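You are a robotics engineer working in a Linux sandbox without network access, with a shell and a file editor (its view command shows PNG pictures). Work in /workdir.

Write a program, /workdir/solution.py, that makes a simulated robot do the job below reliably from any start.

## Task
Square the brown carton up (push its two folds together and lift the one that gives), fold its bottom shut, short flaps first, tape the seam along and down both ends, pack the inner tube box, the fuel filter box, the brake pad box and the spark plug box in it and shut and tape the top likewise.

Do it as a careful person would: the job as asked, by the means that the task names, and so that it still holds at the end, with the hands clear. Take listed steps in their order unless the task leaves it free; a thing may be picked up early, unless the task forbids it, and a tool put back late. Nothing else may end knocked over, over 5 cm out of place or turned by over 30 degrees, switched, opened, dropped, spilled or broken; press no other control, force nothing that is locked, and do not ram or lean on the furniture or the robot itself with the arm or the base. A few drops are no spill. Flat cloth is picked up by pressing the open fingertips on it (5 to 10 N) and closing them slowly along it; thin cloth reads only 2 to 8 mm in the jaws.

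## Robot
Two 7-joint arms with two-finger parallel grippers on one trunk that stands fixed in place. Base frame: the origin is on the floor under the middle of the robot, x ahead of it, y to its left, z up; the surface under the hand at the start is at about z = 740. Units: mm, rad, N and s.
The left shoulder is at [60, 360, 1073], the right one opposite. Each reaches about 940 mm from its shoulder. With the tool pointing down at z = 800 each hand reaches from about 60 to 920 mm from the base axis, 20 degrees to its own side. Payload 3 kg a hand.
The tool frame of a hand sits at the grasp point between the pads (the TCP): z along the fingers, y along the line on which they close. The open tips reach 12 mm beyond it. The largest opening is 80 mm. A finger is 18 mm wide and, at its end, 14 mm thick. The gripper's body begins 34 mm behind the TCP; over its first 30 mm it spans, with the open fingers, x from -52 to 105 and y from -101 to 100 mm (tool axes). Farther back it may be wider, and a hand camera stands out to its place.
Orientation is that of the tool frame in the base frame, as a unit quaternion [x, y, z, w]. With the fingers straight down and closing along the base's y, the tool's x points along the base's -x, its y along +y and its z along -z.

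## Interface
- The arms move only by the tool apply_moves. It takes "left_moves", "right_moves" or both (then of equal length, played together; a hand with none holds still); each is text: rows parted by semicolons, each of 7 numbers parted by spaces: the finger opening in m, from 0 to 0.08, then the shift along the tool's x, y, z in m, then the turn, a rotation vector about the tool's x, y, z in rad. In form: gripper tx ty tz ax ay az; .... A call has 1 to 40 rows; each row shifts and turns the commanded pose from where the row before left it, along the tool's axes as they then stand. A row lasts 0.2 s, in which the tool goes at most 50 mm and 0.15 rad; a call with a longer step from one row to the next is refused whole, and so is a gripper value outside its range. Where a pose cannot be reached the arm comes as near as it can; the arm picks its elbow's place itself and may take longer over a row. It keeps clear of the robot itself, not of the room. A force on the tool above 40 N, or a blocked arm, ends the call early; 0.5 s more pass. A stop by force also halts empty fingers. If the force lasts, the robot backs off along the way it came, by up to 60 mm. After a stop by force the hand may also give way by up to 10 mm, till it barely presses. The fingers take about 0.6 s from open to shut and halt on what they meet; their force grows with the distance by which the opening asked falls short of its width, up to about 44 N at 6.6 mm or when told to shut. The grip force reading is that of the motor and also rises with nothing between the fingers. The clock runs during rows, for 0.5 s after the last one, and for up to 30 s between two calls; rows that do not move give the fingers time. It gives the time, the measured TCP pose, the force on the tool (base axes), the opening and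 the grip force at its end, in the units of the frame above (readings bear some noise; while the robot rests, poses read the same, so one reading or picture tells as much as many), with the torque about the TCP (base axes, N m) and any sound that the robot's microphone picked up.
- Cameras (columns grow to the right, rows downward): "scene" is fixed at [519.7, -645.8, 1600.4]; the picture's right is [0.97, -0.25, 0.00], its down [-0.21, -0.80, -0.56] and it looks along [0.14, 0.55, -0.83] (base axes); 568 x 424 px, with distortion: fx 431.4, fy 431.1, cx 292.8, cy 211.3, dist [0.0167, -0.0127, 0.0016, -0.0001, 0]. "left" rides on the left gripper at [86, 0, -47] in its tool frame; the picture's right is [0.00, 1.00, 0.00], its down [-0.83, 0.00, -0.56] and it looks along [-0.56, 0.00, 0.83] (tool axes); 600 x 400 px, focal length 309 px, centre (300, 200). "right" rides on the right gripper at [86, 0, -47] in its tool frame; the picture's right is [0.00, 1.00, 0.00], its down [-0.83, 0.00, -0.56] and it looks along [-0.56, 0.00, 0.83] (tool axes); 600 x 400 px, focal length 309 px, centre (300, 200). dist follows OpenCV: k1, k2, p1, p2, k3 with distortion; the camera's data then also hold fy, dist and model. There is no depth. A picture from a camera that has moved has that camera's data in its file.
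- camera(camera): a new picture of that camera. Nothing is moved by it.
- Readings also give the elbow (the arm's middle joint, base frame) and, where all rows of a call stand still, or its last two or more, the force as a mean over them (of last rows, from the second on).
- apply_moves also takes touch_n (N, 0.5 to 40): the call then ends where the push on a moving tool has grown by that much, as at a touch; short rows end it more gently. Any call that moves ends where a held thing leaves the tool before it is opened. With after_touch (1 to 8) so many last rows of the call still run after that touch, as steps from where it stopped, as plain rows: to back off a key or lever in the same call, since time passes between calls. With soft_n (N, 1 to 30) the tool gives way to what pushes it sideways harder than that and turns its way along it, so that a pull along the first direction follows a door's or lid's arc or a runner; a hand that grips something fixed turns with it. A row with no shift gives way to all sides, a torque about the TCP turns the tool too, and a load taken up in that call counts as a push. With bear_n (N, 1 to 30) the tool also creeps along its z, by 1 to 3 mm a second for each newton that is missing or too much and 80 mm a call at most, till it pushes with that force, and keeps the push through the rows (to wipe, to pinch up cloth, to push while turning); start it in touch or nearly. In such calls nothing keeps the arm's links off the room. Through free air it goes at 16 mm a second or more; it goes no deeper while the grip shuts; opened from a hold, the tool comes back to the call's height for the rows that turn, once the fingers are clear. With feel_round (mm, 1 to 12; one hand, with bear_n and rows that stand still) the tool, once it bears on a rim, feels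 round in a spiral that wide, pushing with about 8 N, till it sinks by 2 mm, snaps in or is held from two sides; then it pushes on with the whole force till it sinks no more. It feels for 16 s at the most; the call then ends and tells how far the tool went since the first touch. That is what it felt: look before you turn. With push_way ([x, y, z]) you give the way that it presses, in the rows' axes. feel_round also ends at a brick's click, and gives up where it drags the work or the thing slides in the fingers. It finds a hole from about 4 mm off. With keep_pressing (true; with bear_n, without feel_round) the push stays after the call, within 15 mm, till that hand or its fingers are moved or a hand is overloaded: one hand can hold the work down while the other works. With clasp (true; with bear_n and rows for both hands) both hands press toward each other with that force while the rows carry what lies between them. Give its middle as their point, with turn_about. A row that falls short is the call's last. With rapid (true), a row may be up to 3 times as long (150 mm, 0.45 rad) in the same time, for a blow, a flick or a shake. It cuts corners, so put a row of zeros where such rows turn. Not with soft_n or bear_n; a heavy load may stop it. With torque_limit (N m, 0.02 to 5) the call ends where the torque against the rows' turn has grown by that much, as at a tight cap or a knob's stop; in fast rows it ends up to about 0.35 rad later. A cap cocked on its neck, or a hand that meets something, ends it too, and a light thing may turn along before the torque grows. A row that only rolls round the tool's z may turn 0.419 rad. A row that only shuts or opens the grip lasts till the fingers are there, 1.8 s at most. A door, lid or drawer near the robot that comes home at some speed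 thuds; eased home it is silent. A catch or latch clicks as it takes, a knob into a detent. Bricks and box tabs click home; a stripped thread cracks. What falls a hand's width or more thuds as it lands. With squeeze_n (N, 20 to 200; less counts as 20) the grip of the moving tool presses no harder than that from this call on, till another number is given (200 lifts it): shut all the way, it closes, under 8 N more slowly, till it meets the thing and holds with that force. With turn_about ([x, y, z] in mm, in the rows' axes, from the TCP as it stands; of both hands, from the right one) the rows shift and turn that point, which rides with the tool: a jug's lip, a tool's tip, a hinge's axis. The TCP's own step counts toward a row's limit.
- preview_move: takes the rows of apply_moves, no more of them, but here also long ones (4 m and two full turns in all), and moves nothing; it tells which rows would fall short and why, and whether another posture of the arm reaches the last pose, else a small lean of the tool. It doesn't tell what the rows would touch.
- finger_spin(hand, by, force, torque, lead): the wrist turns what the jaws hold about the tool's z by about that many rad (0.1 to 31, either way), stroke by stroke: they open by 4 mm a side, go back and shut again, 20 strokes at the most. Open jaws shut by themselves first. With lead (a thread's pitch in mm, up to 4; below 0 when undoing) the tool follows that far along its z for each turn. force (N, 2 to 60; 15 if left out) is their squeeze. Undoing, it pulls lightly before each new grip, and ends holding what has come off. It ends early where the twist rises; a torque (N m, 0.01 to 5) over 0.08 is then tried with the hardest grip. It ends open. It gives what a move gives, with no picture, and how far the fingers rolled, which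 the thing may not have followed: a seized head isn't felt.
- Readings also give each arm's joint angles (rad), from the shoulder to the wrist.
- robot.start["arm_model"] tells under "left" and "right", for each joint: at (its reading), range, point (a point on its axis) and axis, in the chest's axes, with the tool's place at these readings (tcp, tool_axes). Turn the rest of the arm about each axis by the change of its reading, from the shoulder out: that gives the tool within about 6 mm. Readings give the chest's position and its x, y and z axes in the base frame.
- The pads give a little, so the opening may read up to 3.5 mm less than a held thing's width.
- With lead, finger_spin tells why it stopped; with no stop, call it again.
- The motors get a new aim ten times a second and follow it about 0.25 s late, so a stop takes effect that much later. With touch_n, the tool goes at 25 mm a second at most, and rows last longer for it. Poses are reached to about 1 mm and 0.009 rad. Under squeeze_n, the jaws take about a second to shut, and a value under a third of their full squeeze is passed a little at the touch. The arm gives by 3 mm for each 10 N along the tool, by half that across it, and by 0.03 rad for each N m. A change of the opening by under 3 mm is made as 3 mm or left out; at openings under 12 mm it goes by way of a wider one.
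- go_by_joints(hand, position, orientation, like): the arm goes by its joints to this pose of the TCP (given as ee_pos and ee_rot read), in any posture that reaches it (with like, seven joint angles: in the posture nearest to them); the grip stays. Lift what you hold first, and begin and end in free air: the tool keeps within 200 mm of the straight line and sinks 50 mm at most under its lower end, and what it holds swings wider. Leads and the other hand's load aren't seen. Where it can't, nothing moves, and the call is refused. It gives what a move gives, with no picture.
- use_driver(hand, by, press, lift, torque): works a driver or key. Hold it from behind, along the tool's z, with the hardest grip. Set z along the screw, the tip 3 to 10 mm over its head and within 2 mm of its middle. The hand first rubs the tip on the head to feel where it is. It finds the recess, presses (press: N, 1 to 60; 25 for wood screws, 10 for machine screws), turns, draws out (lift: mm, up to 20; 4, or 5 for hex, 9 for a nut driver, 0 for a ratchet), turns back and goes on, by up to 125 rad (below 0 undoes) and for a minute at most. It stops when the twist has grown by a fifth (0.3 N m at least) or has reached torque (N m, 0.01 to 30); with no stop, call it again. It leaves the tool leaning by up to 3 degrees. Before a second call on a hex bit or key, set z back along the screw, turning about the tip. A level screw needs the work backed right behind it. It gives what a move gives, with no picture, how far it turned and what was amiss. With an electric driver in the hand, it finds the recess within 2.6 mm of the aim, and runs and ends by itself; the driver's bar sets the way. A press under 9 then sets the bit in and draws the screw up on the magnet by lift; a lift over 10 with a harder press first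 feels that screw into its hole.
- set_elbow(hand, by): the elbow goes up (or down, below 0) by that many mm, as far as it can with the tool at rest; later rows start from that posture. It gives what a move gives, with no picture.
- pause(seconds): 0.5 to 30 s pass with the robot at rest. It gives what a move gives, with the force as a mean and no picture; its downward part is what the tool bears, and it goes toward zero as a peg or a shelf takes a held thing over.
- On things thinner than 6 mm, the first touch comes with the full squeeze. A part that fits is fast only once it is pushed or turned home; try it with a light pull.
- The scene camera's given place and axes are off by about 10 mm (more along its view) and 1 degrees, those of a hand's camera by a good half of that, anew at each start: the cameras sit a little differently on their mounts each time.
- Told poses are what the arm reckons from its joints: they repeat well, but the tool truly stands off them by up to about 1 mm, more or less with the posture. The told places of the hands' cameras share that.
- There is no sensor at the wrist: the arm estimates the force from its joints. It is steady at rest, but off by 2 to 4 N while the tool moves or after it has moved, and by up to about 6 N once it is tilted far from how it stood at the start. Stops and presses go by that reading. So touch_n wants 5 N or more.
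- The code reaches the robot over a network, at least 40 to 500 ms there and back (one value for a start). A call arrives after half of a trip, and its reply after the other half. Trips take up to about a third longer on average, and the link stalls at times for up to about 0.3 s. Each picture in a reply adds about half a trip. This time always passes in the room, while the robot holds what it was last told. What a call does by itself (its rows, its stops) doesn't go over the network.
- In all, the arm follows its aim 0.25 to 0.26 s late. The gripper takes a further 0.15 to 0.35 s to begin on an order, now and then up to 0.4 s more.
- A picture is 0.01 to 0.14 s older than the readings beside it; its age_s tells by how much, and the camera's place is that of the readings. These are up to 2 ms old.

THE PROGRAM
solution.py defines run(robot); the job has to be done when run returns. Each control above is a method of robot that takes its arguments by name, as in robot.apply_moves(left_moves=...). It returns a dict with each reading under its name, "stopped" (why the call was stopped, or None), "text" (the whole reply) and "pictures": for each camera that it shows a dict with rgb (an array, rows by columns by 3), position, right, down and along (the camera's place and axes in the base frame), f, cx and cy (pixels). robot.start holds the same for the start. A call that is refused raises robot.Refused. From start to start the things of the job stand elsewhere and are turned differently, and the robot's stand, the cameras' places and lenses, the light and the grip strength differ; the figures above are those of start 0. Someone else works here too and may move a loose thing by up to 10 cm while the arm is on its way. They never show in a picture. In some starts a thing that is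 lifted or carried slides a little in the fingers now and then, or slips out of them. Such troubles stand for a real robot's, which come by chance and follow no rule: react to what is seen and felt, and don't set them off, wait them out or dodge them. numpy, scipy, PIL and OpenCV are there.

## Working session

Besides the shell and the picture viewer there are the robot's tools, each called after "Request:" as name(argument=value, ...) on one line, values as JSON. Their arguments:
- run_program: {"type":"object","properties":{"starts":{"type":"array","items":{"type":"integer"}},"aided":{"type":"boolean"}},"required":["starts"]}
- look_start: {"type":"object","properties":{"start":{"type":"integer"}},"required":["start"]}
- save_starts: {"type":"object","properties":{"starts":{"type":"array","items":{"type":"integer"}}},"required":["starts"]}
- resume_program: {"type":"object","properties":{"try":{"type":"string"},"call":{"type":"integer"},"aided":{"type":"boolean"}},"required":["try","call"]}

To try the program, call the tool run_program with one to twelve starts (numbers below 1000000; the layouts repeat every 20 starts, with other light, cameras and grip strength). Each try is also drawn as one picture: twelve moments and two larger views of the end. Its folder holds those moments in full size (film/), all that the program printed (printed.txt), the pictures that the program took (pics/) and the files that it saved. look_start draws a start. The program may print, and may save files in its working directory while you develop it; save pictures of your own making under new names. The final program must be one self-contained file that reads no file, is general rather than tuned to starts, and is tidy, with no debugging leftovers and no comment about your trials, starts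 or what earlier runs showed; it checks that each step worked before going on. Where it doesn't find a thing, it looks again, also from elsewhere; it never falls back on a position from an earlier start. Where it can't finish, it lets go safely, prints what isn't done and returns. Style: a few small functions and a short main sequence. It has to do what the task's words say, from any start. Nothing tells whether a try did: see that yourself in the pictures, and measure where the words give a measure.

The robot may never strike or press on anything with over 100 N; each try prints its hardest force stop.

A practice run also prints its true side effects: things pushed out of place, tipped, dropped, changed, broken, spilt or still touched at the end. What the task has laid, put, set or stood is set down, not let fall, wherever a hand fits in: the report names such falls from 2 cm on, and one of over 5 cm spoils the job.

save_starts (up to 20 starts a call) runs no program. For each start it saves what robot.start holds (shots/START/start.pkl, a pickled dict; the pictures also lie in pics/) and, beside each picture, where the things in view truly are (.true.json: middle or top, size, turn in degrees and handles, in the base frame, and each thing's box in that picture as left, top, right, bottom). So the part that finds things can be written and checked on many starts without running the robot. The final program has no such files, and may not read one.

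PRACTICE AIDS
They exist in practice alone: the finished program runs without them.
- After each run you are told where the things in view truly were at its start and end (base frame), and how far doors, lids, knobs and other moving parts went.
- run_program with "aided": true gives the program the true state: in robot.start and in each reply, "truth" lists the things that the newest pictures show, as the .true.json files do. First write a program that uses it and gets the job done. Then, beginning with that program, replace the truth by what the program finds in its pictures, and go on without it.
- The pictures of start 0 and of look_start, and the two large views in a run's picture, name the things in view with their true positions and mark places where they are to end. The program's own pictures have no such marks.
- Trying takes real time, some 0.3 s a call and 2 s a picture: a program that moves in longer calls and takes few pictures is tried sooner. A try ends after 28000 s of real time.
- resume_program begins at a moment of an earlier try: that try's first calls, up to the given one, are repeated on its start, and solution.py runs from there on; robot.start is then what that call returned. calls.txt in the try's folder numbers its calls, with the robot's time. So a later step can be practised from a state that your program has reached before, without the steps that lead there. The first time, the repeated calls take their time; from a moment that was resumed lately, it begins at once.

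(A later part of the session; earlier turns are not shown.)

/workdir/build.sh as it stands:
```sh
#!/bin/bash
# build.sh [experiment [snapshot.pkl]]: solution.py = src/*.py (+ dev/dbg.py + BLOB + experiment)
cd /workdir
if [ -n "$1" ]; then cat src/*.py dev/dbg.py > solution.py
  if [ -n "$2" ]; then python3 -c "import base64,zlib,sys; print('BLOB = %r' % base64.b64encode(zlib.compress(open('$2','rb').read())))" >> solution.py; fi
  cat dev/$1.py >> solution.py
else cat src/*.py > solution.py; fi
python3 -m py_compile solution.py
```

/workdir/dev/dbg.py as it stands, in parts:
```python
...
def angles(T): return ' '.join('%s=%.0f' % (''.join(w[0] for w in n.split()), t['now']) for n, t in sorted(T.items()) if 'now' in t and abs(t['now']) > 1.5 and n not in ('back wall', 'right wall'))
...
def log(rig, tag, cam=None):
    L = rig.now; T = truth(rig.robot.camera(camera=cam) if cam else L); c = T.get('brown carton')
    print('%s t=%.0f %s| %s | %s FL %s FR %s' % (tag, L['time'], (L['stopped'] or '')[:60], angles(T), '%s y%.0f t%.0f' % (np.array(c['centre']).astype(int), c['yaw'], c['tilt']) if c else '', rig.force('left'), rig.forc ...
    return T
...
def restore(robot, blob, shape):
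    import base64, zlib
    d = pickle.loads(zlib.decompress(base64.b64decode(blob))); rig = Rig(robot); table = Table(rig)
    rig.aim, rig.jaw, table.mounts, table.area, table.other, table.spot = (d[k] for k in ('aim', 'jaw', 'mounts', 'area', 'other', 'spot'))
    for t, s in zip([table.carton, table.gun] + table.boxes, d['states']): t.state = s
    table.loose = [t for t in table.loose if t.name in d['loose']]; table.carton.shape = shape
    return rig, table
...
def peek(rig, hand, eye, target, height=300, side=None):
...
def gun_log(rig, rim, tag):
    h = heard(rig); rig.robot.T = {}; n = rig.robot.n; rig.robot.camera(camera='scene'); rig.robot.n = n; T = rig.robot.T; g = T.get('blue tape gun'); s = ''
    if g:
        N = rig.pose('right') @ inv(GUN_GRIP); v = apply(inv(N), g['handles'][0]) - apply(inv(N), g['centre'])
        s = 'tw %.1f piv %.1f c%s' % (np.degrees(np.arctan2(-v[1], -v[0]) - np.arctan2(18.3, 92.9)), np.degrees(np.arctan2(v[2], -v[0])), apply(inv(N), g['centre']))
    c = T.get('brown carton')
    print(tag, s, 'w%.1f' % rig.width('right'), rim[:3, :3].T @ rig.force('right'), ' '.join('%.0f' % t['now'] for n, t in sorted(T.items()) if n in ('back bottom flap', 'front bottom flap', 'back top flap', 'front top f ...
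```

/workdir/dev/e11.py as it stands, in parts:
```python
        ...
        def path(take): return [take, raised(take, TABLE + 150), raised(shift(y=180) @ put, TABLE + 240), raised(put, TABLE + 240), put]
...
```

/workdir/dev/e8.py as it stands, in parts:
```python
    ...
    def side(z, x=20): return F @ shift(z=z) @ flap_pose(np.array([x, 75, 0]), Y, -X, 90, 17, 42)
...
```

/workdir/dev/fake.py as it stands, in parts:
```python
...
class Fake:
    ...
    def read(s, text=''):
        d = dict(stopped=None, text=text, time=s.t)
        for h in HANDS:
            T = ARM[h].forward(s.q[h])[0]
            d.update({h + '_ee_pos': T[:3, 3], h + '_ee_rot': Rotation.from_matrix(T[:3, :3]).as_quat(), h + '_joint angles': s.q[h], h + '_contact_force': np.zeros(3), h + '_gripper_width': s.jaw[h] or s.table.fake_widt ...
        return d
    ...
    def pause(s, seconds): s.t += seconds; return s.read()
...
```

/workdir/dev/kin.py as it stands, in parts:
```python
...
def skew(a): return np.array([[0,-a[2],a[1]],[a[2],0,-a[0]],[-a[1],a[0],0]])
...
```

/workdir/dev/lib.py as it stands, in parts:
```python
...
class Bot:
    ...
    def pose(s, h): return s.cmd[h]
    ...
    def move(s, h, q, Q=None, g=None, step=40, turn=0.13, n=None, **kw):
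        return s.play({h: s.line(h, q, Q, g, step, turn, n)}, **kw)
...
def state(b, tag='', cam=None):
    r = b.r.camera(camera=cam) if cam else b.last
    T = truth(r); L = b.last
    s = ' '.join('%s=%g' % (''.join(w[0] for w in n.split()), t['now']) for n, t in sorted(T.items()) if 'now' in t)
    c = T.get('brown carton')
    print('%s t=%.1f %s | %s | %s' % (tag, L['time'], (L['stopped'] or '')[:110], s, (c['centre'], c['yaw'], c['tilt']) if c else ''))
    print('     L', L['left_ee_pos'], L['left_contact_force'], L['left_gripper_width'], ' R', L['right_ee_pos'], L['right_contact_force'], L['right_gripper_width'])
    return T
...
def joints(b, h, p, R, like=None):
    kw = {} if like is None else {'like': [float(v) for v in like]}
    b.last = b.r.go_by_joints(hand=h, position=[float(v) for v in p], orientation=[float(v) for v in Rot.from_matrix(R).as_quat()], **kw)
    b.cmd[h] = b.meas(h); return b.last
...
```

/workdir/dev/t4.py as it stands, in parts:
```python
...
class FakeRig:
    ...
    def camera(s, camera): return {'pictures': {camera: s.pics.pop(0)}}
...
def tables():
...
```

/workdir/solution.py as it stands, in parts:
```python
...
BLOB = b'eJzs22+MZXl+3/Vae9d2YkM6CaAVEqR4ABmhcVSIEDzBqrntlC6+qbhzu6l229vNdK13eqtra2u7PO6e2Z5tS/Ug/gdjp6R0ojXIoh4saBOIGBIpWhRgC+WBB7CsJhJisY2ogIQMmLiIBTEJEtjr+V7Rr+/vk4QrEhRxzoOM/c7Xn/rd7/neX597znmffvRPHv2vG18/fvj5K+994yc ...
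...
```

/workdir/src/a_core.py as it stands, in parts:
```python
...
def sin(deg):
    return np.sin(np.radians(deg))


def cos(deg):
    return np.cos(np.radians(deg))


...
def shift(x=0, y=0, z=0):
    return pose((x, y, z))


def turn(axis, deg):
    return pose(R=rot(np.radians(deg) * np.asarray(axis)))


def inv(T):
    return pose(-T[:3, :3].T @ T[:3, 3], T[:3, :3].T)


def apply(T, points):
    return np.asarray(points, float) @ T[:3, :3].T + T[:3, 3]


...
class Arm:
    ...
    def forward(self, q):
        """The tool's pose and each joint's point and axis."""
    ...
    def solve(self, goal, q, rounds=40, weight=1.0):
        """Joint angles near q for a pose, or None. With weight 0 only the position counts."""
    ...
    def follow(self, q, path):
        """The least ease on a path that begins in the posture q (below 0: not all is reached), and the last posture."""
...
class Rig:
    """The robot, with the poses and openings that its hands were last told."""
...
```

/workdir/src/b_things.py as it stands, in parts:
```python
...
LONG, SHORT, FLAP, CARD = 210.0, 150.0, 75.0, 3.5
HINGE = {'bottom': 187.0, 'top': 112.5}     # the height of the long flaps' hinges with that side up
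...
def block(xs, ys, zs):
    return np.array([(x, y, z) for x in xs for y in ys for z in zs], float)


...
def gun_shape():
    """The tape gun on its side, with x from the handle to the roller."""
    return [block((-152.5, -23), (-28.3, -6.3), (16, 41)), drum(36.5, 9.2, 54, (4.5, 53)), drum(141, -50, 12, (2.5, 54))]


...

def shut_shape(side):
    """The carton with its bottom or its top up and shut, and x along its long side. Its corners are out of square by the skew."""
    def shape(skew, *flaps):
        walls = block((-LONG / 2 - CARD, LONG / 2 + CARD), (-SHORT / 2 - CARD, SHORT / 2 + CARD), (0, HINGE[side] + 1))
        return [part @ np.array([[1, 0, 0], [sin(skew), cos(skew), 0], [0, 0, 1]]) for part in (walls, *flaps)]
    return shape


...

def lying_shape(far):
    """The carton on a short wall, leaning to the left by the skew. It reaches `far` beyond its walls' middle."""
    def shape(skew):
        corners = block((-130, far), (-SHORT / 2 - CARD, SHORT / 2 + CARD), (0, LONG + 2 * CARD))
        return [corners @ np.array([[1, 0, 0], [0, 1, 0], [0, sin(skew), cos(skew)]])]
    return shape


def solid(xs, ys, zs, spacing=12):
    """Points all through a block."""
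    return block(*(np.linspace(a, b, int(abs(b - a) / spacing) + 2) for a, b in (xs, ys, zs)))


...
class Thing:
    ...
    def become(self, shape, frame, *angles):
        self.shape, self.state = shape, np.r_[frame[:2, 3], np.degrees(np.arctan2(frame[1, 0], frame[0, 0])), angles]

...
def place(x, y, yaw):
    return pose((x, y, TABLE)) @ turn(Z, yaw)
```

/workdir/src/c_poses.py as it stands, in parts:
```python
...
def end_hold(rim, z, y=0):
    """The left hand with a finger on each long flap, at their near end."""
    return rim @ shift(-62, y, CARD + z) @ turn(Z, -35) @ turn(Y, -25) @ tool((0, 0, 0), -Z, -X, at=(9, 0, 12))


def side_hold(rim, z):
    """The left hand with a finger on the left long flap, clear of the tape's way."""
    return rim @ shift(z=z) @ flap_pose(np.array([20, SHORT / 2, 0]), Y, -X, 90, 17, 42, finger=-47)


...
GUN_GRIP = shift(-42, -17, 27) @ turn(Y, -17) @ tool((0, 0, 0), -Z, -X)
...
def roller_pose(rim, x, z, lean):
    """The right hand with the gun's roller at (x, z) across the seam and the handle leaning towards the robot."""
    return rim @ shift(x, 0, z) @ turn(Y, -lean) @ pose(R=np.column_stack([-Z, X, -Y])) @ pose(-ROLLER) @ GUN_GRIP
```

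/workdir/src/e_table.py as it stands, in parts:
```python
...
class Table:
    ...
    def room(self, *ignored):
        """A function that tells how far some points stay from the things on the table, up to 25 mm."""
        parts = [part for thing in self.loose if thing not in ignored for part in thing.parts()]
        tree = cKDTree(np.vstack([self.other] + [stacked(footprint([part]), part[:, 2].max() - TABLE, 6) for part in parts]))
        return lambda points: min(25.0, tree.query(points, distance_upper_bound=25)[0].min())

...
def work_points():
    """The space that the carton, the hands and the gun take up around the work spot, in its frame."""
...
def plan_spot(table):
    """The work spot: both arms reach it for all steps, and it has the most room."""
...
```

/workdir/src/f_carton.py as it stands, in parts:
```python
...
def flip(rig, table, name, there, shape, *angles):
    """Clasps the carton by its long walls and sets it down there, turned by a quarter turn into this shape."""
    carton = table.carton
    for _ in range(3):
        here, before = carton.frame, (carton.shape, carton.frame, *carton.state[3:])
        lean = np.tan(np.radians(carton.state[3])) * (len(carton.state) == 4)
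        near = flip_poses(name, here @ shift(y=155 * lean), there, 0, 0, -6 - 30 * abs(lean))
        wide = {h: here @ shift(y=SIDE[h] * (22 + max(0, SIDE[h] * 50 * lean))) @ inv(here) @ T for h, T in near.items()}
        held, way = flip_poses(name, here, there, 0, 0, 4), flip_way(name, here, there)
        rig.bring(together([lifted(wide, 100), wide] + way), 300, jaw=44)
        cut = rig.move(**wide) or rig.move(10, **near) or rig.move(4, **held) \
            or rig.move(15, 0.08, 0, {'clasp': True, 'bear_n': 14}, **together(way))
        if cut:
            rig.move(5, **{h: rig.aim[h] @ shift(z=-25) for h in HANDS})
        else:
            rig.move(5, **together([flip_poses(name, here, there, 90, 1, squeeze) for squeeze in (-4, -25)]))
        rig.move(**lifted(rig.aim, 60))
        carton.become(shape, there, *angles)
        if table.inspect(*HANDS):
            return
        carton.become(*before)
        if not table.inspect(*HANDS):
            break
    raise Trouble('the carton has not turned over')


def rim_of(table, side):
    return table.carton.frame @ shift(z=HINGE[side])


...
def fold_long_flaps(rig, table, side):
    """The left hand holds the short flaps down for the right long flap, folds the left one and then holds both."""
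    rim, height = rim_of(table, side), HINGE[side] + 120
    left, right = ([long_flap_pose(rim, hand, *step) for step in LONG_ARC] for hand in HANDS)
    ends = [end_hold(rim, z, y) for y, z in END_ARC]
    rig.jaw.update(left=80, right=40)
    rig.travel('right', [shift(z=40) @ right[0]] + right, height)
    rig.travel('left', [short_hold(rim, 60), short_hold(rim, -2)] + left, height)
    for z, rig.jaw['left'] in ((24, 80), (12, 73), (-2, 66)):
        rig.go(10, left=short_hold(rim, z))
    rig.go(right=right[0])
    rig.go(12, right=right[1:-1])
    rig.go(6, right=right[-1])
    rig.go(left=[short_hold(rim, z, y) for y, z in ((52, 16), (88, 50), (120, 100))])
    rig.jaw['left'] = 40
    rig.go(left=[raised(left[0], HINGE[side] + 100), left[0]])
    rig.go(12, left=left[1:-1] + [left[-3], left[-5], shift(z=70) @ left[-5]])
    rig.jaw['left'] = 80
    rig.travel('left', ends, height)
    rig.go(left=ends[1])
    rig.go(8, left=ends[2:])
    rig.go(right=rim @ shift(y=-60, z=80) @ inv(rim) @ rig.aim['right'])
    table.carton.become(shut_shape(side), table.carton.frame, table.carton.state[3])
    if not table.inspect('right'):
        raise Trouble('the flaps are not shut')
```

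```bash
cd /workdir; python3 - <<'E'
import re
p='src/b_things.py'; s=open(p).read()
a=s.index('def shut_shape'); b=s.index('def lying_shape')
s=s[:a]+'''def shut_shape(side, skew, *flaps):
    """The carton with its bottom or its top up and shut, and x along its long side. Its corners are out of square by the skew."""
    walls = block((-LONG / 2 - CARD, LONG / 2 + CARD), (-SHORT / 2 - CARD, SHORT / 2 + CARD), (0, HINGE[side] + 1))
    return lambda: [part @ np.array([[1, 0, 0], [sin(skew), cos(skew), 0], [0, 0, 1]]) for part in (walls, *flaps)]


def open_shape(side):
    """The same with the upper flaps (both short ones, the left and the right one) folded inward by their angles."""
    def shape(skew, short, left, right):
        flaps = []
        for s, angle in ((1, left), (-1, right)):
            flaps.append(apply(shift(s * LONG / 2, 0, HINGE[side] - CARD) @ turn(Y, -s * short), block((0, s * CARD), (-71, 71), (0, FLAP))))
            flaps.append(apply(shift(0, s * SHORT / 2, HINGE[side]) @ turn(X, s * angle), block((-103, 103), (0, s * CARD), (0, FLAP))))
        return shut_shape(side, skew, *flaps)()
    return shape


'''+s[b:]
open(p,'w').write(s)
p='src/f_carton.py'; s=open(p).read()
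s=s.replace("table.carton.become(shut_shape(side), table.carton.frame, table.carton.state[3])","table.carton.become(shut_shape(side, table.carton.state[3]), table.carton.frame)")
s=s.replace("lean = np.tan(np.radians(carton.state[3])) * (len(carton.state) == 4)","lean = 0 if name == 'tip' else np.tan(np.radians(carton.state[3]))")
open(p,'w').write(s)
p='src/c_poses.py'; s=open(p).read()
s+='''

def roller_path(rim, way):
    """The poses in which the roller runs straight from one (x, z, lean) to the next."""
    legs = [np.linspace(a, b, int(np.abs(np.subtract(a, b) * (1, 1, 3)).max() / 8) + 2)[1:] for a, b in zip(way, way[1:])]
    return [roller_pose(rim, *point) for point in np.vstack(legs)]
'''
open(p,'w').write(s)
E
cat > dev/e19.py <<'E'
def run(robot):
    rig, table = restore(robot, BLOB, shut_shape('bottom', 3))
    rim = rim_of(table, 'bottom') @ shift(3.6, -2)
    rim0 = rim_of(table, 'bottom')
    rig.aim['right'] = rig.pose('right')
    last = [(50, 11, 0)]
    def G(*p):
        rig.move(50, right=roller_path(rim, [last[0], p])); last[0] = p; gun_log(rig, rim, '%d %d %d' % p)
    rig.aim['right'] = roller_pose(rim0, 50, 11, 0); last[0] = (46.4, 11, 0)
    gun_log(rig, rim, 'start')
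    rig.move(left=[end_hold(rim, 35), end_hold(rim, 70, 110), shift(y=50, z=30) @ side_hold(rim, 12), side_hold(rim, 12)]); rig.move(5, left=side_hold(rim, -8))
    for p in ((10, 11, 0), (-20, 11, 15), (-55, 11, 35), (-90, 11, 52), (-104, 11, 52), (-116, 7, 52), (-123, 0, 52), (-126, -8, 52), (-118, -14, 52), (-113, -20, 52), (-113, -40, 52), (-113, -60, 52), (-113, -60, 44), (-113, -60, 38), (-128, -50, 44), (-128, 20, 52), (-60, 80, 10)): G(*p)
    rig.move(left=shift(y=60, z=90) @ rig.aim['left'])
    rig.move(right=shift(y=-200) @ rig.aim['right']); robot.pause(seconds=3); log(rig, 'free', 'scene')
    peek(rig, 'left', apply(rim, (-215, 130, 90)), apply(rim, (-108, 0, -30)), 330)
E
./build.sh e19 runs/067_start38/snap_11.pkl; sed -n 125,135p runs/067_start38/calls.txt | cut -c1-150
```

```text
125 214.2 s apply_moves
126 214.4 s camera
127 215.5 s apply_moves
128 215.7 s camera
129 217.1 s apply_moves
130 217.2 s camera
131 218.8 s apply_moves
132 219.0 s camera
```

Request:
resume_program(try="067_start38", call=131, aided=true)

```text
start 38: the program ran to its end; ended at 268 s after 43 calls; force stops 0; side effects: pc gun is still touched; picture: runs/072_start38/film.png
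truly, at the start (base frame, mm): brown carton middle [615.0, -247.0, 742.0], turned -108.0 degrees; inner tube box middle [657.0, -48.0, 762.0], turned 0.0 degrees; brown carton inside top [568.0, -231.0, 818.0], turned -108.0 degrees; fuel filter box middle [575.0, 87.0, 760.0], turned -90.0 degrees; brake pad box middle [457.0, 29.0, 751.0], turned -13.0 degrees; spark plug box middle [536.0, -63.0, 753.0], turned -166.0 degrees; brown carton back bottom flap middle [479.0, -360.0, 751.0], turned to 0.0 degrees (shut 90.0, open 0.0); brown carton back wall middle [568.0, -389.0, 751.0], turned to 178.0 degrees (shut 90.0, open 0.0); brown carton right bottom flap middle [473.0, -390.0, 744.0], turned to -0.0 degrees (shut 90.0, open 0.0); brown carton back top flap middle [657.0, -418.0, 751.0], turned to 0.0 degrees (shut 90.0, open 0.0); brown carton front bottom flap middle [526.0, -217.0, 742.0], turned to 0.0 degrees (shut 90.0, open 0.0); brown carton left bottom flap middle [539.0, -190.0, 748.0], turned to 0.0 degrees (shut 90.0, open 0.0); brown carton left wall middle [624.0, -218.0, 748.0], turned to 2.0 degrees (shut 90.0, open 0.0); blue tape gun middle [602.0, -592.0, 769.0], turned -2.0 degrees; brown carton front top flap middle [704.0, -276.0, 742.0], turned to 0.0 degrees (shut 90.0, open 0.0); brown carton left top flap middle [710.0, -246.0, 748.0], turned to 0.0 degrees (shut 90.0, open 0.0)
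truly, at the end (base frame, mm): brown carton middle [482.0, -162.0, 871.0], turned -154.0 degrees; inner tube box middle [657.0, -48.0, 762.0], turned 0.0 degrees; brown carton inside top [515.0, -232.0, 921.0], turned -154.0 degrees; fuel filter box middle [575.0, 87.0, 760.0], turned -90.0 degrees; brake pad box middle [457.0, 29.0, 751.0], turned -13.0 degrees; spark plug box middle [536.0, -63.0, 753.0], turned -166.0 degrees; blue tape gun middle [474.0, -454.0, 1153.0], turned 21.0 degrees; brown carton right bottom flap middle [451.0, -264.0, 923.0], turned to 90.0 degrees (shut 90.0, open 0.0); brown carton right wall middle [416.0, -280.0, 871.0], turned to 87.4 degrees (shut 90.0, open 0.0); brown carton front bottom flap middle [498.0, -197.0, 927.0], turned to 90.3 degrees (shut 90.0, open 0.0); brown carton back bottom flap middle [526.0, -269.0, 927.0], turned to 90.3 degrees (shut 90.0, open 0.0); brown carton right top flap middle [416.0, -279.0, 782.0], turned to 0.0 degrees (shut 90.0, open 0.0); brown carton left bottom flap middle [574.0, -202.0, 923.0], turned to 90.0 degrees (shut 90.0, open 0.0); brown carton back wall middle [543.0, -303.0, 871.0], turned to 92.6 degrees (shut 90.0, open 0.0); brown carton front top flap middle [482.0, -163.0, 778.0], turned to 1.5 degrees (shut 90.0, open 0.0); brown carton left wall middle [609.0, -187.0, 871.0], turned to 87.4 degrees (shut 90.0, open 0.0)
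truly, parts that move: brown carton back bottom flap turns from 90 (shut) to 0 (open) degrees: 0 at the start, 0 to 90.3 on the way, 90.3 at the end; brown carton back wall turns from 90 (shut) to 0 (open) degrees: 178 at the start, 92.6 to 178 on the way, 92.6 at the end; brown carton right bottom flap turns from 90 (shut) to 0 (open) degrees: -0 at the start, -0 to 90 on the way, 90 at the end; brown carton back top flap turns from 90 (shut) to 0 (open) degrees: 0 at the start, 0 to 0 on the way, 0 at the end; brown carton front bottom flap turns from 90 (shut) to 0 (open) degrees: 0 at the start, 0 to 90.3 on the way, 90.3 at the end; brown carton left bottom flap turns from 90 (shut) to 0 (open) degrees: 0 at the start, 0 to 90 on the way, 90 at the end; brown carton left wall turns from 90 (shut) to 0 (open) degrees: 2 at the start, 2 to 87.4 on the way, 87.4 at the end; brown carton front top flap turns from 90 (shut) to 0 (open) degrees: 0 at the start, -0.7 to 1.5 on the way, 1.5 at the end
start tw -1.8 piv -0.0 c[ 1.4 -0.1 30.1] w22.1 [ 0.6 -4.   1.3] 90 90 -1 [ 3.  76.1]  rip wh71
   #3 t=226 heard: rip
10 11 0 tw -1.7 piv 0.0 c[ 1.6 -0.  29.3] w22.1 [ 1.5 -3.   7.3] 90 90 -0 [ 3.4 77. ]  rip 
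   #4 t=229 heard: rip, rip
-20 11 15 tw -0.4 piv -0.3 c[ 1.1  0.9 29.9] w22.0 [ 0.9 -4.5  7.4] 90 90 -0 [ 3.4 77. ]  rip, rip 
   #5 t=231 heard: rip
-55 11 35 tw -0.4 piv -0.6 c[ 1.4  0.  30.2] w22.1 [ 1.3 -3.8  3.1] 90 90 -0 [ 3.4 77. ]  rip 
   #6 t=234 heard: rip
-90 11 52 tw 0.1 piv -0.1 c[ 0.8  1.  29.6] w22.1 [ 0.7 -4.7  0.8] 90 90 -0 [ 3.4 77. ]  rip 
-104 11 52 tw 0.3 piv -0.2 c[ 1.3  1.1 29.7] w22.1 [-0.3 -3.9  1.5] 90 90 -0 [ 3.4 77. ]  
-116 7 52 tw -2.0 piv -0.4 c[ 2.  -1.  29.9] w22.1 [-1.7 -3.8 -3.8] 90 90 -0 [ 3.4 77. ]  
-123 0 52 tw -1.7 piv -0.4 c[ 1.9 -0.5 30. ] w22.1 [ 0.9 -3.3 -4. ] 90 90 -0 [ 3.4 77. ]  
   #10 t=239 the right upper arm leant on something, up to 7 N
-126 -8 52 tw -2.9 piv -0.5 c[ 2.  -1.7 30.1] w22.7 [ 3.6 -7.4  0. ] 90 90 -0 [ 3.4 77. ]  
   #11 t=240 the right upper arm leant on something, up to 6 N
-118 -14 52 tw -3.0 piv -0.1 c[ 2.4 -2.  29.8] w22.7 [ 1.8 -5.3 -3.1] 90 90 -0 [ 3.4 77. ]  
-113 -20 52 tw -3.4 piv -0.4 c[ 2.9 -2.1 30.6] w22.7 [-3.4 -3.6 -4.8] 90 90 -0 [ 3.4 77. ]  
   #13 t=243 the right upper arm leant on something, up to 4 N
-113 -40 52 tw -3.5 piv -0.7 c[ 2.8 -2.1 30.6] w22.9 [-0.7 -3.3 -4.2] 90 90 -0 [ 3.4 77. ]  
-113 -60 52 tw -3.5 piv -0.3 c[ 2.5 -1.9 30.1] w22.9 [-3.4 -3.3 -3.9] 90 90 -0 [ 4.3 76.6]  
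-113 -60 44 tw -3.6 piv -0.6 c[ 3.1 -2.  30.6] w22.9 [-1.2 -3.3 -4.3] 90 90 -0 [ 4.3 76.6]  
-113 -60 38 tw -3.9 piv -0.6 c[ 2.7 -2.6 30.5] w22.9 [-6.5 -5.4 -2.2] 90 90 0 [ 4.3 76.6]  
-128 -50 44 tw -4.0 piv -0.6 c[ 2.4 -2.6 30.5] w22.9 [-0.1 -3.6 -4. ] 90 90 0 [ 4.3 76.6]  
-128 20 52 tw -3.4 piv -0.9 c[ 2.7 -2.2 30.8] w22.9 [ 0.7 -2.3 -5. ] 90 90 0 [ 4.3 76.6]  
-60 80 10 tw -3.3 piv -0.3 c[ 2.9 -1.6 30. ] w22.7 [ 0.1 -2.2 -6.4] 90 90 0 [ 4.3 76.6]  
   #21 t=261 heard: snap
free t=261 | bbf=90 fbf=90 lbf=90 lw=87 rbf=90 | [ 482 -162  871] y-154 t90 FL [0.8 3.8 3.4] FR [ 0.  -4.3 -4.5] heard: snap
```

```bash
cd /workdir; ls runs/072_start38/pics | tail -32 | tr '\n' ' '; ls runs/072_start38/film | tr '\n' ' '; cat mont.py
```

```text
178_scene.json 178_scene.png 180_scene.json 180_scene.png 182_scene.json 182_scene.png 184_scene.json 184_scene.png 186_scene.json 186_scene.png 188_scene.json 188_scene.png 190_scene.json 190_scene.png 192_scene.json 192_scene.png 194_scene.json 194_scene.png 196_scene.json 196_scene.png 198_scene.json 198_scene.png 200_scene.json 200_scene.png 202_scene.json 202_scene.png 204_scene.json 204_scene.png 208_scene.json 208_scene.png 210_left.json 210_left.png 00_217s.png 01_227s.png 02_231s.png 03_234s.png 04_237s.png 05_239s.png 06_242s.png 07_245s.png 08_248s.png 09_250s.png 10_257s.png 11_268s.png import sys, cv2, numpy as np
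def mont(files, out, cols=2, scale=1.0, label=True):
    ims=[]
    for f in files:
        im=cv2.imread(f)
        if scale!=1: im=cv2.resize(im,None,fx=scale,fy=scale,interpolation=cv2.INTER_AREA if scale<1 else cv2.INTER_CUBIC)
        if label: cv2.putText(im,'/'.join(f.split('/')[-3:])[-34:],(3,12),0,0.4,(0,255,255),1)
        ims.append(im)
    h=max(i.shape[0] for i in ims); w=max(i.shape[1] for i in ims)
    rows=(len(ims)+cols-1)//cols
    M=np.zeros((rows*h,cols*w,3),np.uint8)
    for k,i in enumerate(ims):
        M[(k//cols)*h:(k//cols)*h+i.shape[0],(k%cols)*w:(k%cols)*w+i.shape[1]]=i
    cv2.imwrite(out,M)
if __name__=='__main__':
    mont(sys.argv[4:],sys.argv[1],int(sys.argv[2]),float(sys.argv[3]))
```

```bash
cd /workdir; R=runs/072_start38; python3 mont.py v/a.png 2 1.0 $R/pics/190_scene.png $R/pics/196_scene.png $R/film/06_242s.png $R/pics/210_left.png
```

```text
(no output)
```

View /workdir/v/a.png

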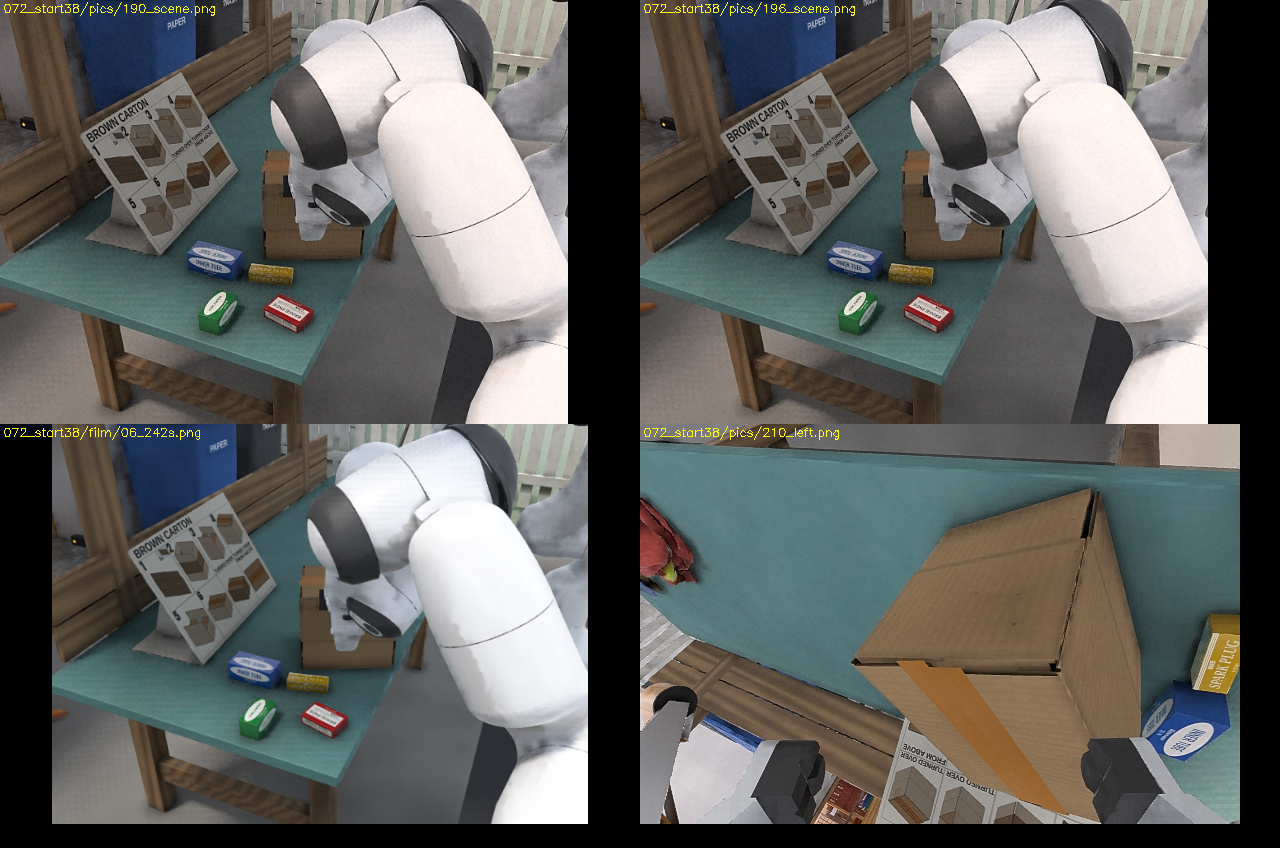

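```bash
cd /workdir; cat dev/t4.py | head -30; cat > dev/t9.py <<'E'
exec(open('/workdir/dev/off.py').read())
GUN = apply(inv(GUN_GRIP), np.vstack([solid((-152.5, -23), (-28.3, -6.3), (16, 41))] + gun_shape()[1:]))
def gunroom(q):
    T, P, A = ARM['right'].forward(q); G = apply(T, GUN)
    return cKDTree(np.linspace(P[1], P[3], 30)).query(G)[0].min(), P[3]
arm = ARM['right']
WAY = [(135, -58, 6), (110, -58, 6), (110, -4, 6), (100, 11, 0), (10, 11, 0), (-90, 11, 52), (-104, 11, 52), (-126, -8, 52), (-113, -20, 52), (-113, -60, 52), (-113, -60, 38)]
if __name__ == '__main__':
  for x, y, yaw in ((511, -235, 25), (511, -235, 15), (511, -235, 32), (511, -235, 40), (550, -201, 22), (550, -201, 30), (600, -153, 22)):
    for side in ('bottom', 'top'):
        rim = place(x, y, yaw) @ shift(z=HINGE[side]); path = [roller_pose(rim, *p) for p in WAY]
        rng = np.random.default_rng(0); found = []; out = []
        for seed in rng.uniform([-1.2, -0.3, -1.2, 1, -2, 0.2, -3.6], [1.2, 1.2, 1.2, 2.8, 2, 2.5, 2], (25, 7)):
            q = arm.solve(path[0], seed)
            if q is None or any(np.abs(q - o).max() < 0.3 for o in found): continue
            found.append(q); e = 9; g = (999, 0); q0 = q
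            for T in path[1:]:
                e1, q = arm.follow(q, [T]); e = min(e, e1)
                if q is None: break
                g = min(g, gunroom(q), key=lambda a: a[0])
            if e > 0: out.append((round(e, 2), round(g[0]), g[1].astype(int).tolist(), q0.round(1).tolist()))
        print(x, y, yaw, side)
        for o in sorted(out, reverse=True)[:4]: print('    ', *o)
E
python3 dev/t9.py
```

```text
__name__ = 'x'; exec(open('/workdir/dev/t1.py').read())
import os
class FakeRig:
    def __init__(s, pics): s.pics = list(pics); s.robot = s; s.arm = ARM
    def move(s, *a, **k): pass
    def camera(s, camera): return {'pictures': {camera: s.pics.pop(0)}}
    def joints(s, h): return Q0[h]
def tables():
    out = {}
    for f in sorted(glob.glob('/workdir/runs/0[56][50]_*/survey.pkl')):
        n = int(f.split('start')[1][:2]) - 20; c = '/workdir/dev/table%d.pkl' % n
        t = Table(FakeRig(pickle.load(open(f, 'rb'))['pics']))
        if os.path.exists(c):
            st, t.area, t.other = pickle.load(open(c, 'rb'))
            for th, s in zip([t.carton] + t.loose, st): th.state = s
        else:
            t.survey(); pickle.dump(([th.state for th in [t.carton] + t.loose], t.area, t.other), open(c, 'wb'))
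        out[n] = t
    return out
def sketch(t, extra=(), scale=1.4):
    im = np.zeros((*GRID.shape[:2], 3), np.uint8); im[t.area] = (70, 60, 20)
    def pts(P, col):
        c = np.clip(np.round((P[:, :2] - GRID[0, 0, :2]) / CELL).astype(int), 0, np.array(t.area.shape) - 1); im[tuple(c.T)] = col
    pts(t.other, (255, 255, 255)); im[footprint(t.carton.parts())] = (60, 100, 140)
    for P, col in extra: pts(P, col)
    for th, col in zip(t.loose, ((0, 128, 255), (255, 80, 0), (0, 200, 0), (0, 0, 255), (0, 255, 255))): im[footprint(th.parts())] = col
    return cv2.resize(im[::-1, ::-1][20:190, 30:270], None, fx=scale, fy=scale, interpolation=cv2.INTER_NEAREST)
511 -235 25 bottom
     0.28 129 [98, -257, 1380] [-0.7, 0.7, 0.9, 1.7, 0.7, 1.4, 1.0]
     0.24 139 [-9, -380, 1391] [0.1, 0.5, -0.1, 1.6, 1.1, 1.8, 0.8]
     0.22 139 [-51, -435, 1370] [0.4, 0.6, -0.5, 1.6, 1.3, 1.9, 0.7]
     0.19 139 [-106, -517, 1305] [0.7, 0.7, -0.9, 1.6, 1.5, 2.1, 0.7]
511 -235 25 top
     0.26 137 [127, -323, 1390] [-0.7, 0.9, 0.9, 1.7, 0.6, 1.3, 0.9]
     0.26 124 [254, -165, 1248] [0.9, 1.2, -1.3, 1.6, 1.9, 2.4, 0.6]
     0.24 137 [91, -369, 1397] [-0.4, 0.7, 0.5, 1.7, 0.9, 1.5, 0.8]
     0.23 137 [79, -384, 1398] [-0.1, 0.6, 0.1, 1.7, 1.0, 1.6, 0.7]
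511 -235 15 bottom
     0.08 118 [48, -195, 1354] [-0.8, 0.6, 0.9, 1.8, 0.8, 1.3, 1.0]
     0.03 130 [-58, -308, 1373] [-0.2, 0.4, 0.2, 1.8, 1.1, 1.6, 0.8]
     0.02 130 [-82, -338, 1366] [0.4, 0.5, -0.5, 1.7, 1.3, 1.8, 0.7]
     0.0 130 [-117, -388, 1345] [2.2, -0.8, -2.0, 1.8, 0.6, 1.2, 1.1]
511 -235 15 top
     0.14 100 [220, -113, 1214] [0.9, 1.2, -1.4, 1.8, 2.0, 2.4, 0.7]
     0.06 127 [105, -243, 1374] [-0.8, 0.8, 0.9, 1.8, 0.7, 1.2, 0.9]
     0.04 127 [48, -317, 1396] [-0.5, 0.6, 0.5, 1.8, 1.0, 1.4, 0.8]
     0.01 127 [-6, -387, 1391] [0.4, 0.6, -0.5, 1.8, 1.4, 1.8, 0.6]
511 -235 32 bottom
     0.41 152 [122, -297, 1387] [-0.7, 0.8, 1.0, 1.6, 0.6, 1.5, 1.0]
     0.39 160 [35, -403, 1395] [0.2, 0.6, -0.2, 1.6, 1.1, 1.9, 0.7]
     0.39 158 [56, -376, 1399] [-0.1, 0.6, 0.1, 1.6, 1.0, 1.8, 0.8]
     0.38 162 [7, -440, 1385] [0.4, 0.6, -0.5, 1.5, 1.2, 2.0, 0.7]
511 -235 32 top
     0.38 162 [115, -401, 1392] [-0.1, 0.7, 0.2, 1.6, 0.9, 1.7, 0.7]
     0.38 162 [110, -406, 1392] [0.2, 0.7, -0.2, 1.6, 1.1, 1.8, 0.6]
     0.37 162 [99, -422, 1391] [0.5, 0.8, -0.6, 1.6, 1.3, 2.0, 0.6]
     0.37 161 [146, -358, 1387] [0.7, 0.9, -0.9, 1.5, 1.5, 2.2, 0.6]
511 -235 40 bottom
     0.56 189 [94, -408, 1394] [0.3, 0.6, -0.3, 1.5, 1.1, 2.0, 0.7]
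     0.56 188 [103, -395, 1394] [-0.1, 0.6, 0.2, 1.5, 0.9, 1.9, 0.8]
     0.55 191 [62, -453, 1385] [0.6, 0.7, -0.7, 1.4, 1.3, 2.2, 0.6]
     0.55 186 [137, -350, 1390] [-0.6, 0.8, 1.0, 1.5, 0.5, 1.6, 1.0]
511 -235 40 top
     0.56 196 [179, -377, 1376] [0.6, 0.8, -0.7, 1.5, 1.3, 2.1, 0.5]
     0.55 198 [147, -422, 1381] [-0.2, 0.7, 0.4, 1.5, 0.8, 1.7, 0.7]
     0.55 197 [160, -404, 1380] [0.3, 0.7, -0.3, 1.5, 1.1, 2.0, 0.6]
     0.51 199 [73, -525, 1354] [-0.6, 1.0, 1.0, 1.6, 0.4, 1.5, 1.0]
550 -201 22 bottom
     0.26 161 [88, -227, 1370] [-0.6, 0.8, 0.9, 1.5, 0.6, 1.4, 1.1]
     0.22 174 [19, -330, 1395] [-0.2, 0.6, 0.3, 1.5, 1.0, 1.6, 0.9]
     0.21 175 [-6, -377, 1392] [0.1, 0.6, -0.1, 1.5, 1.2, 1.7, 0.9]
     0.18 175 [-39, -441, 1373] [0.4, 0.7, -0.5, 1.5, 1.4, 1.9, 0.8]
550 -201 22 top
     0.24 173 [126, -291, 1385] [0.7, 0.9, -0.9, 1.5, 1.7, 2.1, 0.7]
     0.24 145 [221, -131, 1241] [0.8, 1.2, -1.2, 1.5, 2.0, 2.3, 0.8]
     0.21 173 [81, -374, 1398] [-0.1, 0.7, 0.2, 1.5, 1.1, 1.6, 0.8]
     0.19 173 [56, -420, 1393] [0.4, 0.8, -0.4, 1.5, 1.4, 1.8, 0.7]
550 -201 30 bottom
     0.41 174 [120, -279, 1383] [-0.6, 0.9, 0.9, 1.4, 0.6, 1.5, 1.1]
     0.39 185 [55, -381, 1398] [0.0, 0.7, 0.0, 1.4, 1.1, 1.8, 0.9]
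     0.37 188 [28, -429, 1390] [0.4, 0.7, -0.4, 1.4, 1.3, 2.0, 0.8]
     0.34 189 [-10, -503, 1357] [0.6, 0.8, -0.8, 1.4, 1.5, 2.1, 0.8]
550 -201 30 top
     0.38 187 [123, -389, 1391] [-0.2, 0.8, 0.4, 1.4, 0.8, 1.6, 0.8]
     0.38 187 [119, -396, 1391] [0.1, 0.8, -0.0, 1.4, 1.1, 1.7, 0.8]
     0.37 187 [116, -402, 1391] [0.3, 0.8, -0.4, 1.4, 1.3, 1.9, 0.7]
     0.37 187 [103, -424, 1390] [0.5, 0.9, -0.7, 1.4, 1.5, 2.0, 0.7]
600 -153 22 bottom
     0.32 218 [86, -231, 1372] [-0.4, 1.0, 0.9, 1.2, 0.6, 1.4, 1.2]
     0.29 235 [38, -361, 1398] [0.0, 0.8, 0.1, 1.2, 1.1, 1.6, 1.0]
     0.28 237 [27, -396, 1395] [0.2, 0.8, -0.2, 1.2, 1.3, 1.7, 1.0]
     0.25 237 [0, -509, 1357] [0.5, 0.9, -0.7, 1.2, 1.7, 2.0, 1.0]
600 -153 22 top
     0.31 233 [128, -308, 1388] [0.6, 1.1, -0.8, 1.2, 1.8, 2.0, 0.9]
     0.29 235 [109, -372, 1395] [0.0, 0.9, 0.2, 1.2, 1.1, 1.6, 0.9]
     0.29 235 [101, -398, 1394] [0.3, 0.9, -0.4, 1.2, 1.5, 1.8, 0.9]
     0.25 235 [68, -512, 1361] [-0.4, 1.1, 0.9, 1.2, 0.5, 1.3, 1.1]
```

```bash
cd /workdir; cat > dev/t5.py <<'E'
exec(open('/workdir/dev/t4.py').read())
T = tables()
for WORK_YAW in (20, 26, 32):
    P = work_points(); out = []
    for n, t in sorted(T.items()):
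        s = plan_spot(t); out.append('%d:(%d,%d)%d' % (n, s[0, 3], s[1, 3], t.room()(apply(s, P))))
    print(WORK_YAW, ' '.join(out))
E
time python3 dev/t5.py
```

```text
20 0:(550,-201)21 1:(550,-201)25 2:(510,-221)5 3:(520,-251)15 4:(550,-201)24 5:(540,-169)12 6:(590,-163)25 7:(570,-183)11 8:(550,-201)25 9:(550,-201)10 10:(540,-209)16 11:(490,-248)12 12:(550,-201)25 13:(600,-153)15 14:(580,-187)13 15:(490,-223)9 16:(530,-230)12 17:(550,-201)25 18:(500,-241)13 19:(550,-201)15
26 0:(550,-201)14 1:(550,-201)25 2:(480,-230)6 3:(520,-251)17 4:(550,-201)24 5:(550,-160)12 6:(590,-163)25 7:(570,-169)15 8:(550,-201)25 9:(530,-218)11 10:(550,-201)18 11:(500,-241)12 12:(550,-201)25 13:(610,-142)15 14:(580,-187)15 15:(540,-209)1 16:(530,-230)12 17:(550,-201)25 18:(520,-226)12 19:(530,-218)13
32 0:(550,-214)17 1:(550,-201)25 2:(520,-226)2 3:(520,-251)16 4:(550,-201)24 5:(550,-174)14 6:(590,-163)25 7:(550,-174)14 8:(550,-201)25 9:(530,-230)15 10:(550,-201)18 11:(510,-233)13 12:(550,-201)25 13:(610,-142)12 14:(580,-187)14 15:(540,-209)0 16:(530,-230)12 17:(550,-201)25 18:(510,-233)16 19:(490,-236)13
real	0m54.253s
user	0m52.726s
sys	0m0.425s
```

```bash
cd /workdir; grep -n "23[89]\.\|24[0-3]\." runs/072_start38/calls.txt | head -12; cat > dev/e20.py <<'E'
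def run(robot):
    rig = Rig(robot); q = rig.joints('right'); print(q.round(2).tolist(), rig.now['right_elbow'], rig.now['right_ee_pos'], rig.now['right_ee_rot'])
    robot.camera(camera='left')
E
./build.sh e20
```

```text
149:149 239.0 s apply_moves
150:150 239.2 s camera
151:151 240.3 s apply_moves
152:152 240.5 s camera
153:153 241.5 s apply_moves
154:154 241.7 s camera
155:155 243.0 s apply_moves
156:156 243.2 s camera
```

Request:
resume_program(try="072_start38", call=149)

```text
start 38: the program ran to its end; ended at 239 s after 1 calls; force stops 0; side effects: pc carton front bottom is still touched; pc gun is still touched; picture: runs/073_start38/film.png
truly, at the start (base frame, mm): brown carton middle [615.0, -247.0, 742.0], turned -108.0 degrees; inner tube box middle [657.0, -48.0, 762.0], turned 0.0 degrees; brown carton inside top [568.0, -231.0, 818.0], turned -108.0 degrees; fuel filter box middle [575.0, 87.0, 760.0], turned -90.0 degrees; brake pad box middle [457.0, 29.0, 751.0], turned -13.0 degrees; spark plug box middle [536.0, -63.0, 753.0], turned -166.0 degrees; brown carton back bottom flap middle [479.0, -360.0, 751.0], turned to 0.0 degrees (shut 90.0, open 0.0); brown carton back wall middle [568.0, -389.0, 751.0], turned to 178.0 degrees (shut 90.0, open 0.0); brown carton right bottom flap middle [473.0, -390.0, 744.0], turned to -0.0 degrees (shut 90.0, open 0.0); brown carton back top flap middle [657.0, -418.0, 751.0], turned to 0.0 degrees (shut 90.0, open 0.0); brown carton front bottom flap middle [526.0, -217.0, 742.0], turned to 0.0 degrees (shut 90.0, open 0.0); brown carton left bottom flap middle [539.0, -190.0, 748.0], turned to 0.0 degrees (shut 90.0, open 0.0); brown carton left wall middle [624.0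, -218.0, 748.0], turned to 2.0 degrees (shut 90.0, open 0.0); blue tape gun middle [602.0, -592.0, 769.0], turned -2.0 degrees; brown carton front top flap middle [704.0, -276.0, 742.0], turned to 0.0 degrees (shut 90.0, open 0.0); brown carton left top flap middle [710.0, -246.0, 748.0], turned to 0.0 degrees (shut 90.0, open 0.0)
truly, at the end (base frame, mm): brown carton middle [481.0, -164.0, 871.0], turned -155.0 degrees; inner tube box middle [657.0, -48.0, 762.0], turned 0.0 degrees; brown carton inside top [513.0, -234.0, 921.0], turned -155.0 degrees; fuel filter box middle [575.0, 87.0, 760.0], turned -90.0 degrees; brake pad box middle [457.0, 29.0, 751.0], turned -13.0 degrees; spark plug box middle [536.0, -63.0, 753.0], turned -166.0 degrees; brown carton front bottom flap middle [497.0, -199.0, 927.0], turned to 90.3 degrees (shut 90.0, open 0.0); blue tape gun middle [321.0, -325.0, 1040.0], turned 26.0 degrees; brown carton left bottom flap middle [572.0, -205.0, 923.0], turned to 90.0 degrees (shut 90.0, open 0.0); brown carton front top flap middle [481.0, -164.0, 778.0], turned to -0.4 degrees (shut 90.0, open 0.0); brown carton left wall middle [607.0, -191.0, 871.0], turned to 87.4 degrees (shut 90.0, open 0.0); brown carton back bottom flap middle [523.0, -272.0, 927.0], turned to 90.3 degrees (shut 90.0, open 0.0); brown carton left top flap middle [607.0, -191.0, 782.0], turned to 0.0 degrees (shut 90.0, open 0.0); brown carton right top flap middle [413.0, -280.0, 782.0], turned to 0.0 degrees (shut 90.0, open 0.0); leaflet middle [898.0, -241.0, 873.0], turned -86.0 degrees
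truly, parts that move: brown carton back bottom flap turns from 90 (shut) to 0 (open) degrees: 0 at the start, 0 to 90.3 on the way, 90.3 at the end; brown carton back wall turns from 90 (shut) to 0 (open) degrees: 178 at the start, 92.6 to 178 on the way, 92.6 at the end; brown carton right bottom flap turns from 90 (shut) to 0 (open) degrees: -0 at the start, -0 to 90 on the way, 90 at the end; brown carton back top flap turns from 90 (shut) to 0 (open) degrees: 0 at the start, 0 to 0 on the way, 0 at the end; brown carton front bottom flap turns from 90 (shut) to 0 (open) degrees: 0 at the start, 0 to 90.3 on the way, 90.3 at the end; brown carton left bottom flap turns from 90 (shut) to 0 (open) degrees: 0 at the start, 0 to 90 on the way, 90 at the end; brown carton left wall turns from 90 (shut) to 0 (open) degrees: 2 at the start, 2 to 87.4 on the way, 87.4 at the end; brown carton front top flap turns from 90 (shut) to 0 (open) degrees: 0 at the start, -0.7 to 0.3 on the way, -0.4 at the end
[-1.4, -0.47, 0.72, 2.74, 0.81, 2.17, -0.63] [98.2, -264.0, 1383.2] [279.9, -341.3, 1055.7] [0.168, 0.747, 0.583, -0.27]
```

```bash
cd /workdir; cat > dev/t10.py <<'E'
__name__='x'; exec(open('/workdir/dev/t9.py').read())
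q = np.array([-1.4, -0.47, 0.72, 2.74, 0.81, 2.17, -0.63]); T, P, A = arm.forward(q)
print(T[:3, 3], P[1], A[1]); G = apply(T, GUN) - P[1]; ax = G @ A[1]; rad = np.linalg.norm(G - ax[:, None] * A[1], axis=1)
for k in np.argsort(np.hypot(np.maximum(0, ax - 80), rad))[:5]: print(GUN[k], ax[k], rad[k])
print(apply(inv(GUN_GRIP), (-152.5, -17, 28)))
E
python3 dev/t10.py
```

```text
[ 279.61 -340.89 1055.38] [  59.8 -360.1 1073. ] [0.99 0.17 0.  ]
[108.89 -11.3  -21.79] 127.49032387029254 54.896449850459405
[ 97.63 -11.3  -18.35] 136.2842941666131 47.56036277474505
[ 86.37 -11.3  -14.9 ] 145.07826446293365 40.40893955645973
[106.45 -11.3  -29.76] 129.7542468104736 60.108007078269786
[ 95.19 -11.3  -26.31] 138.5482171067942 53.118007058100915
[105.38   0.   -33.26]
```

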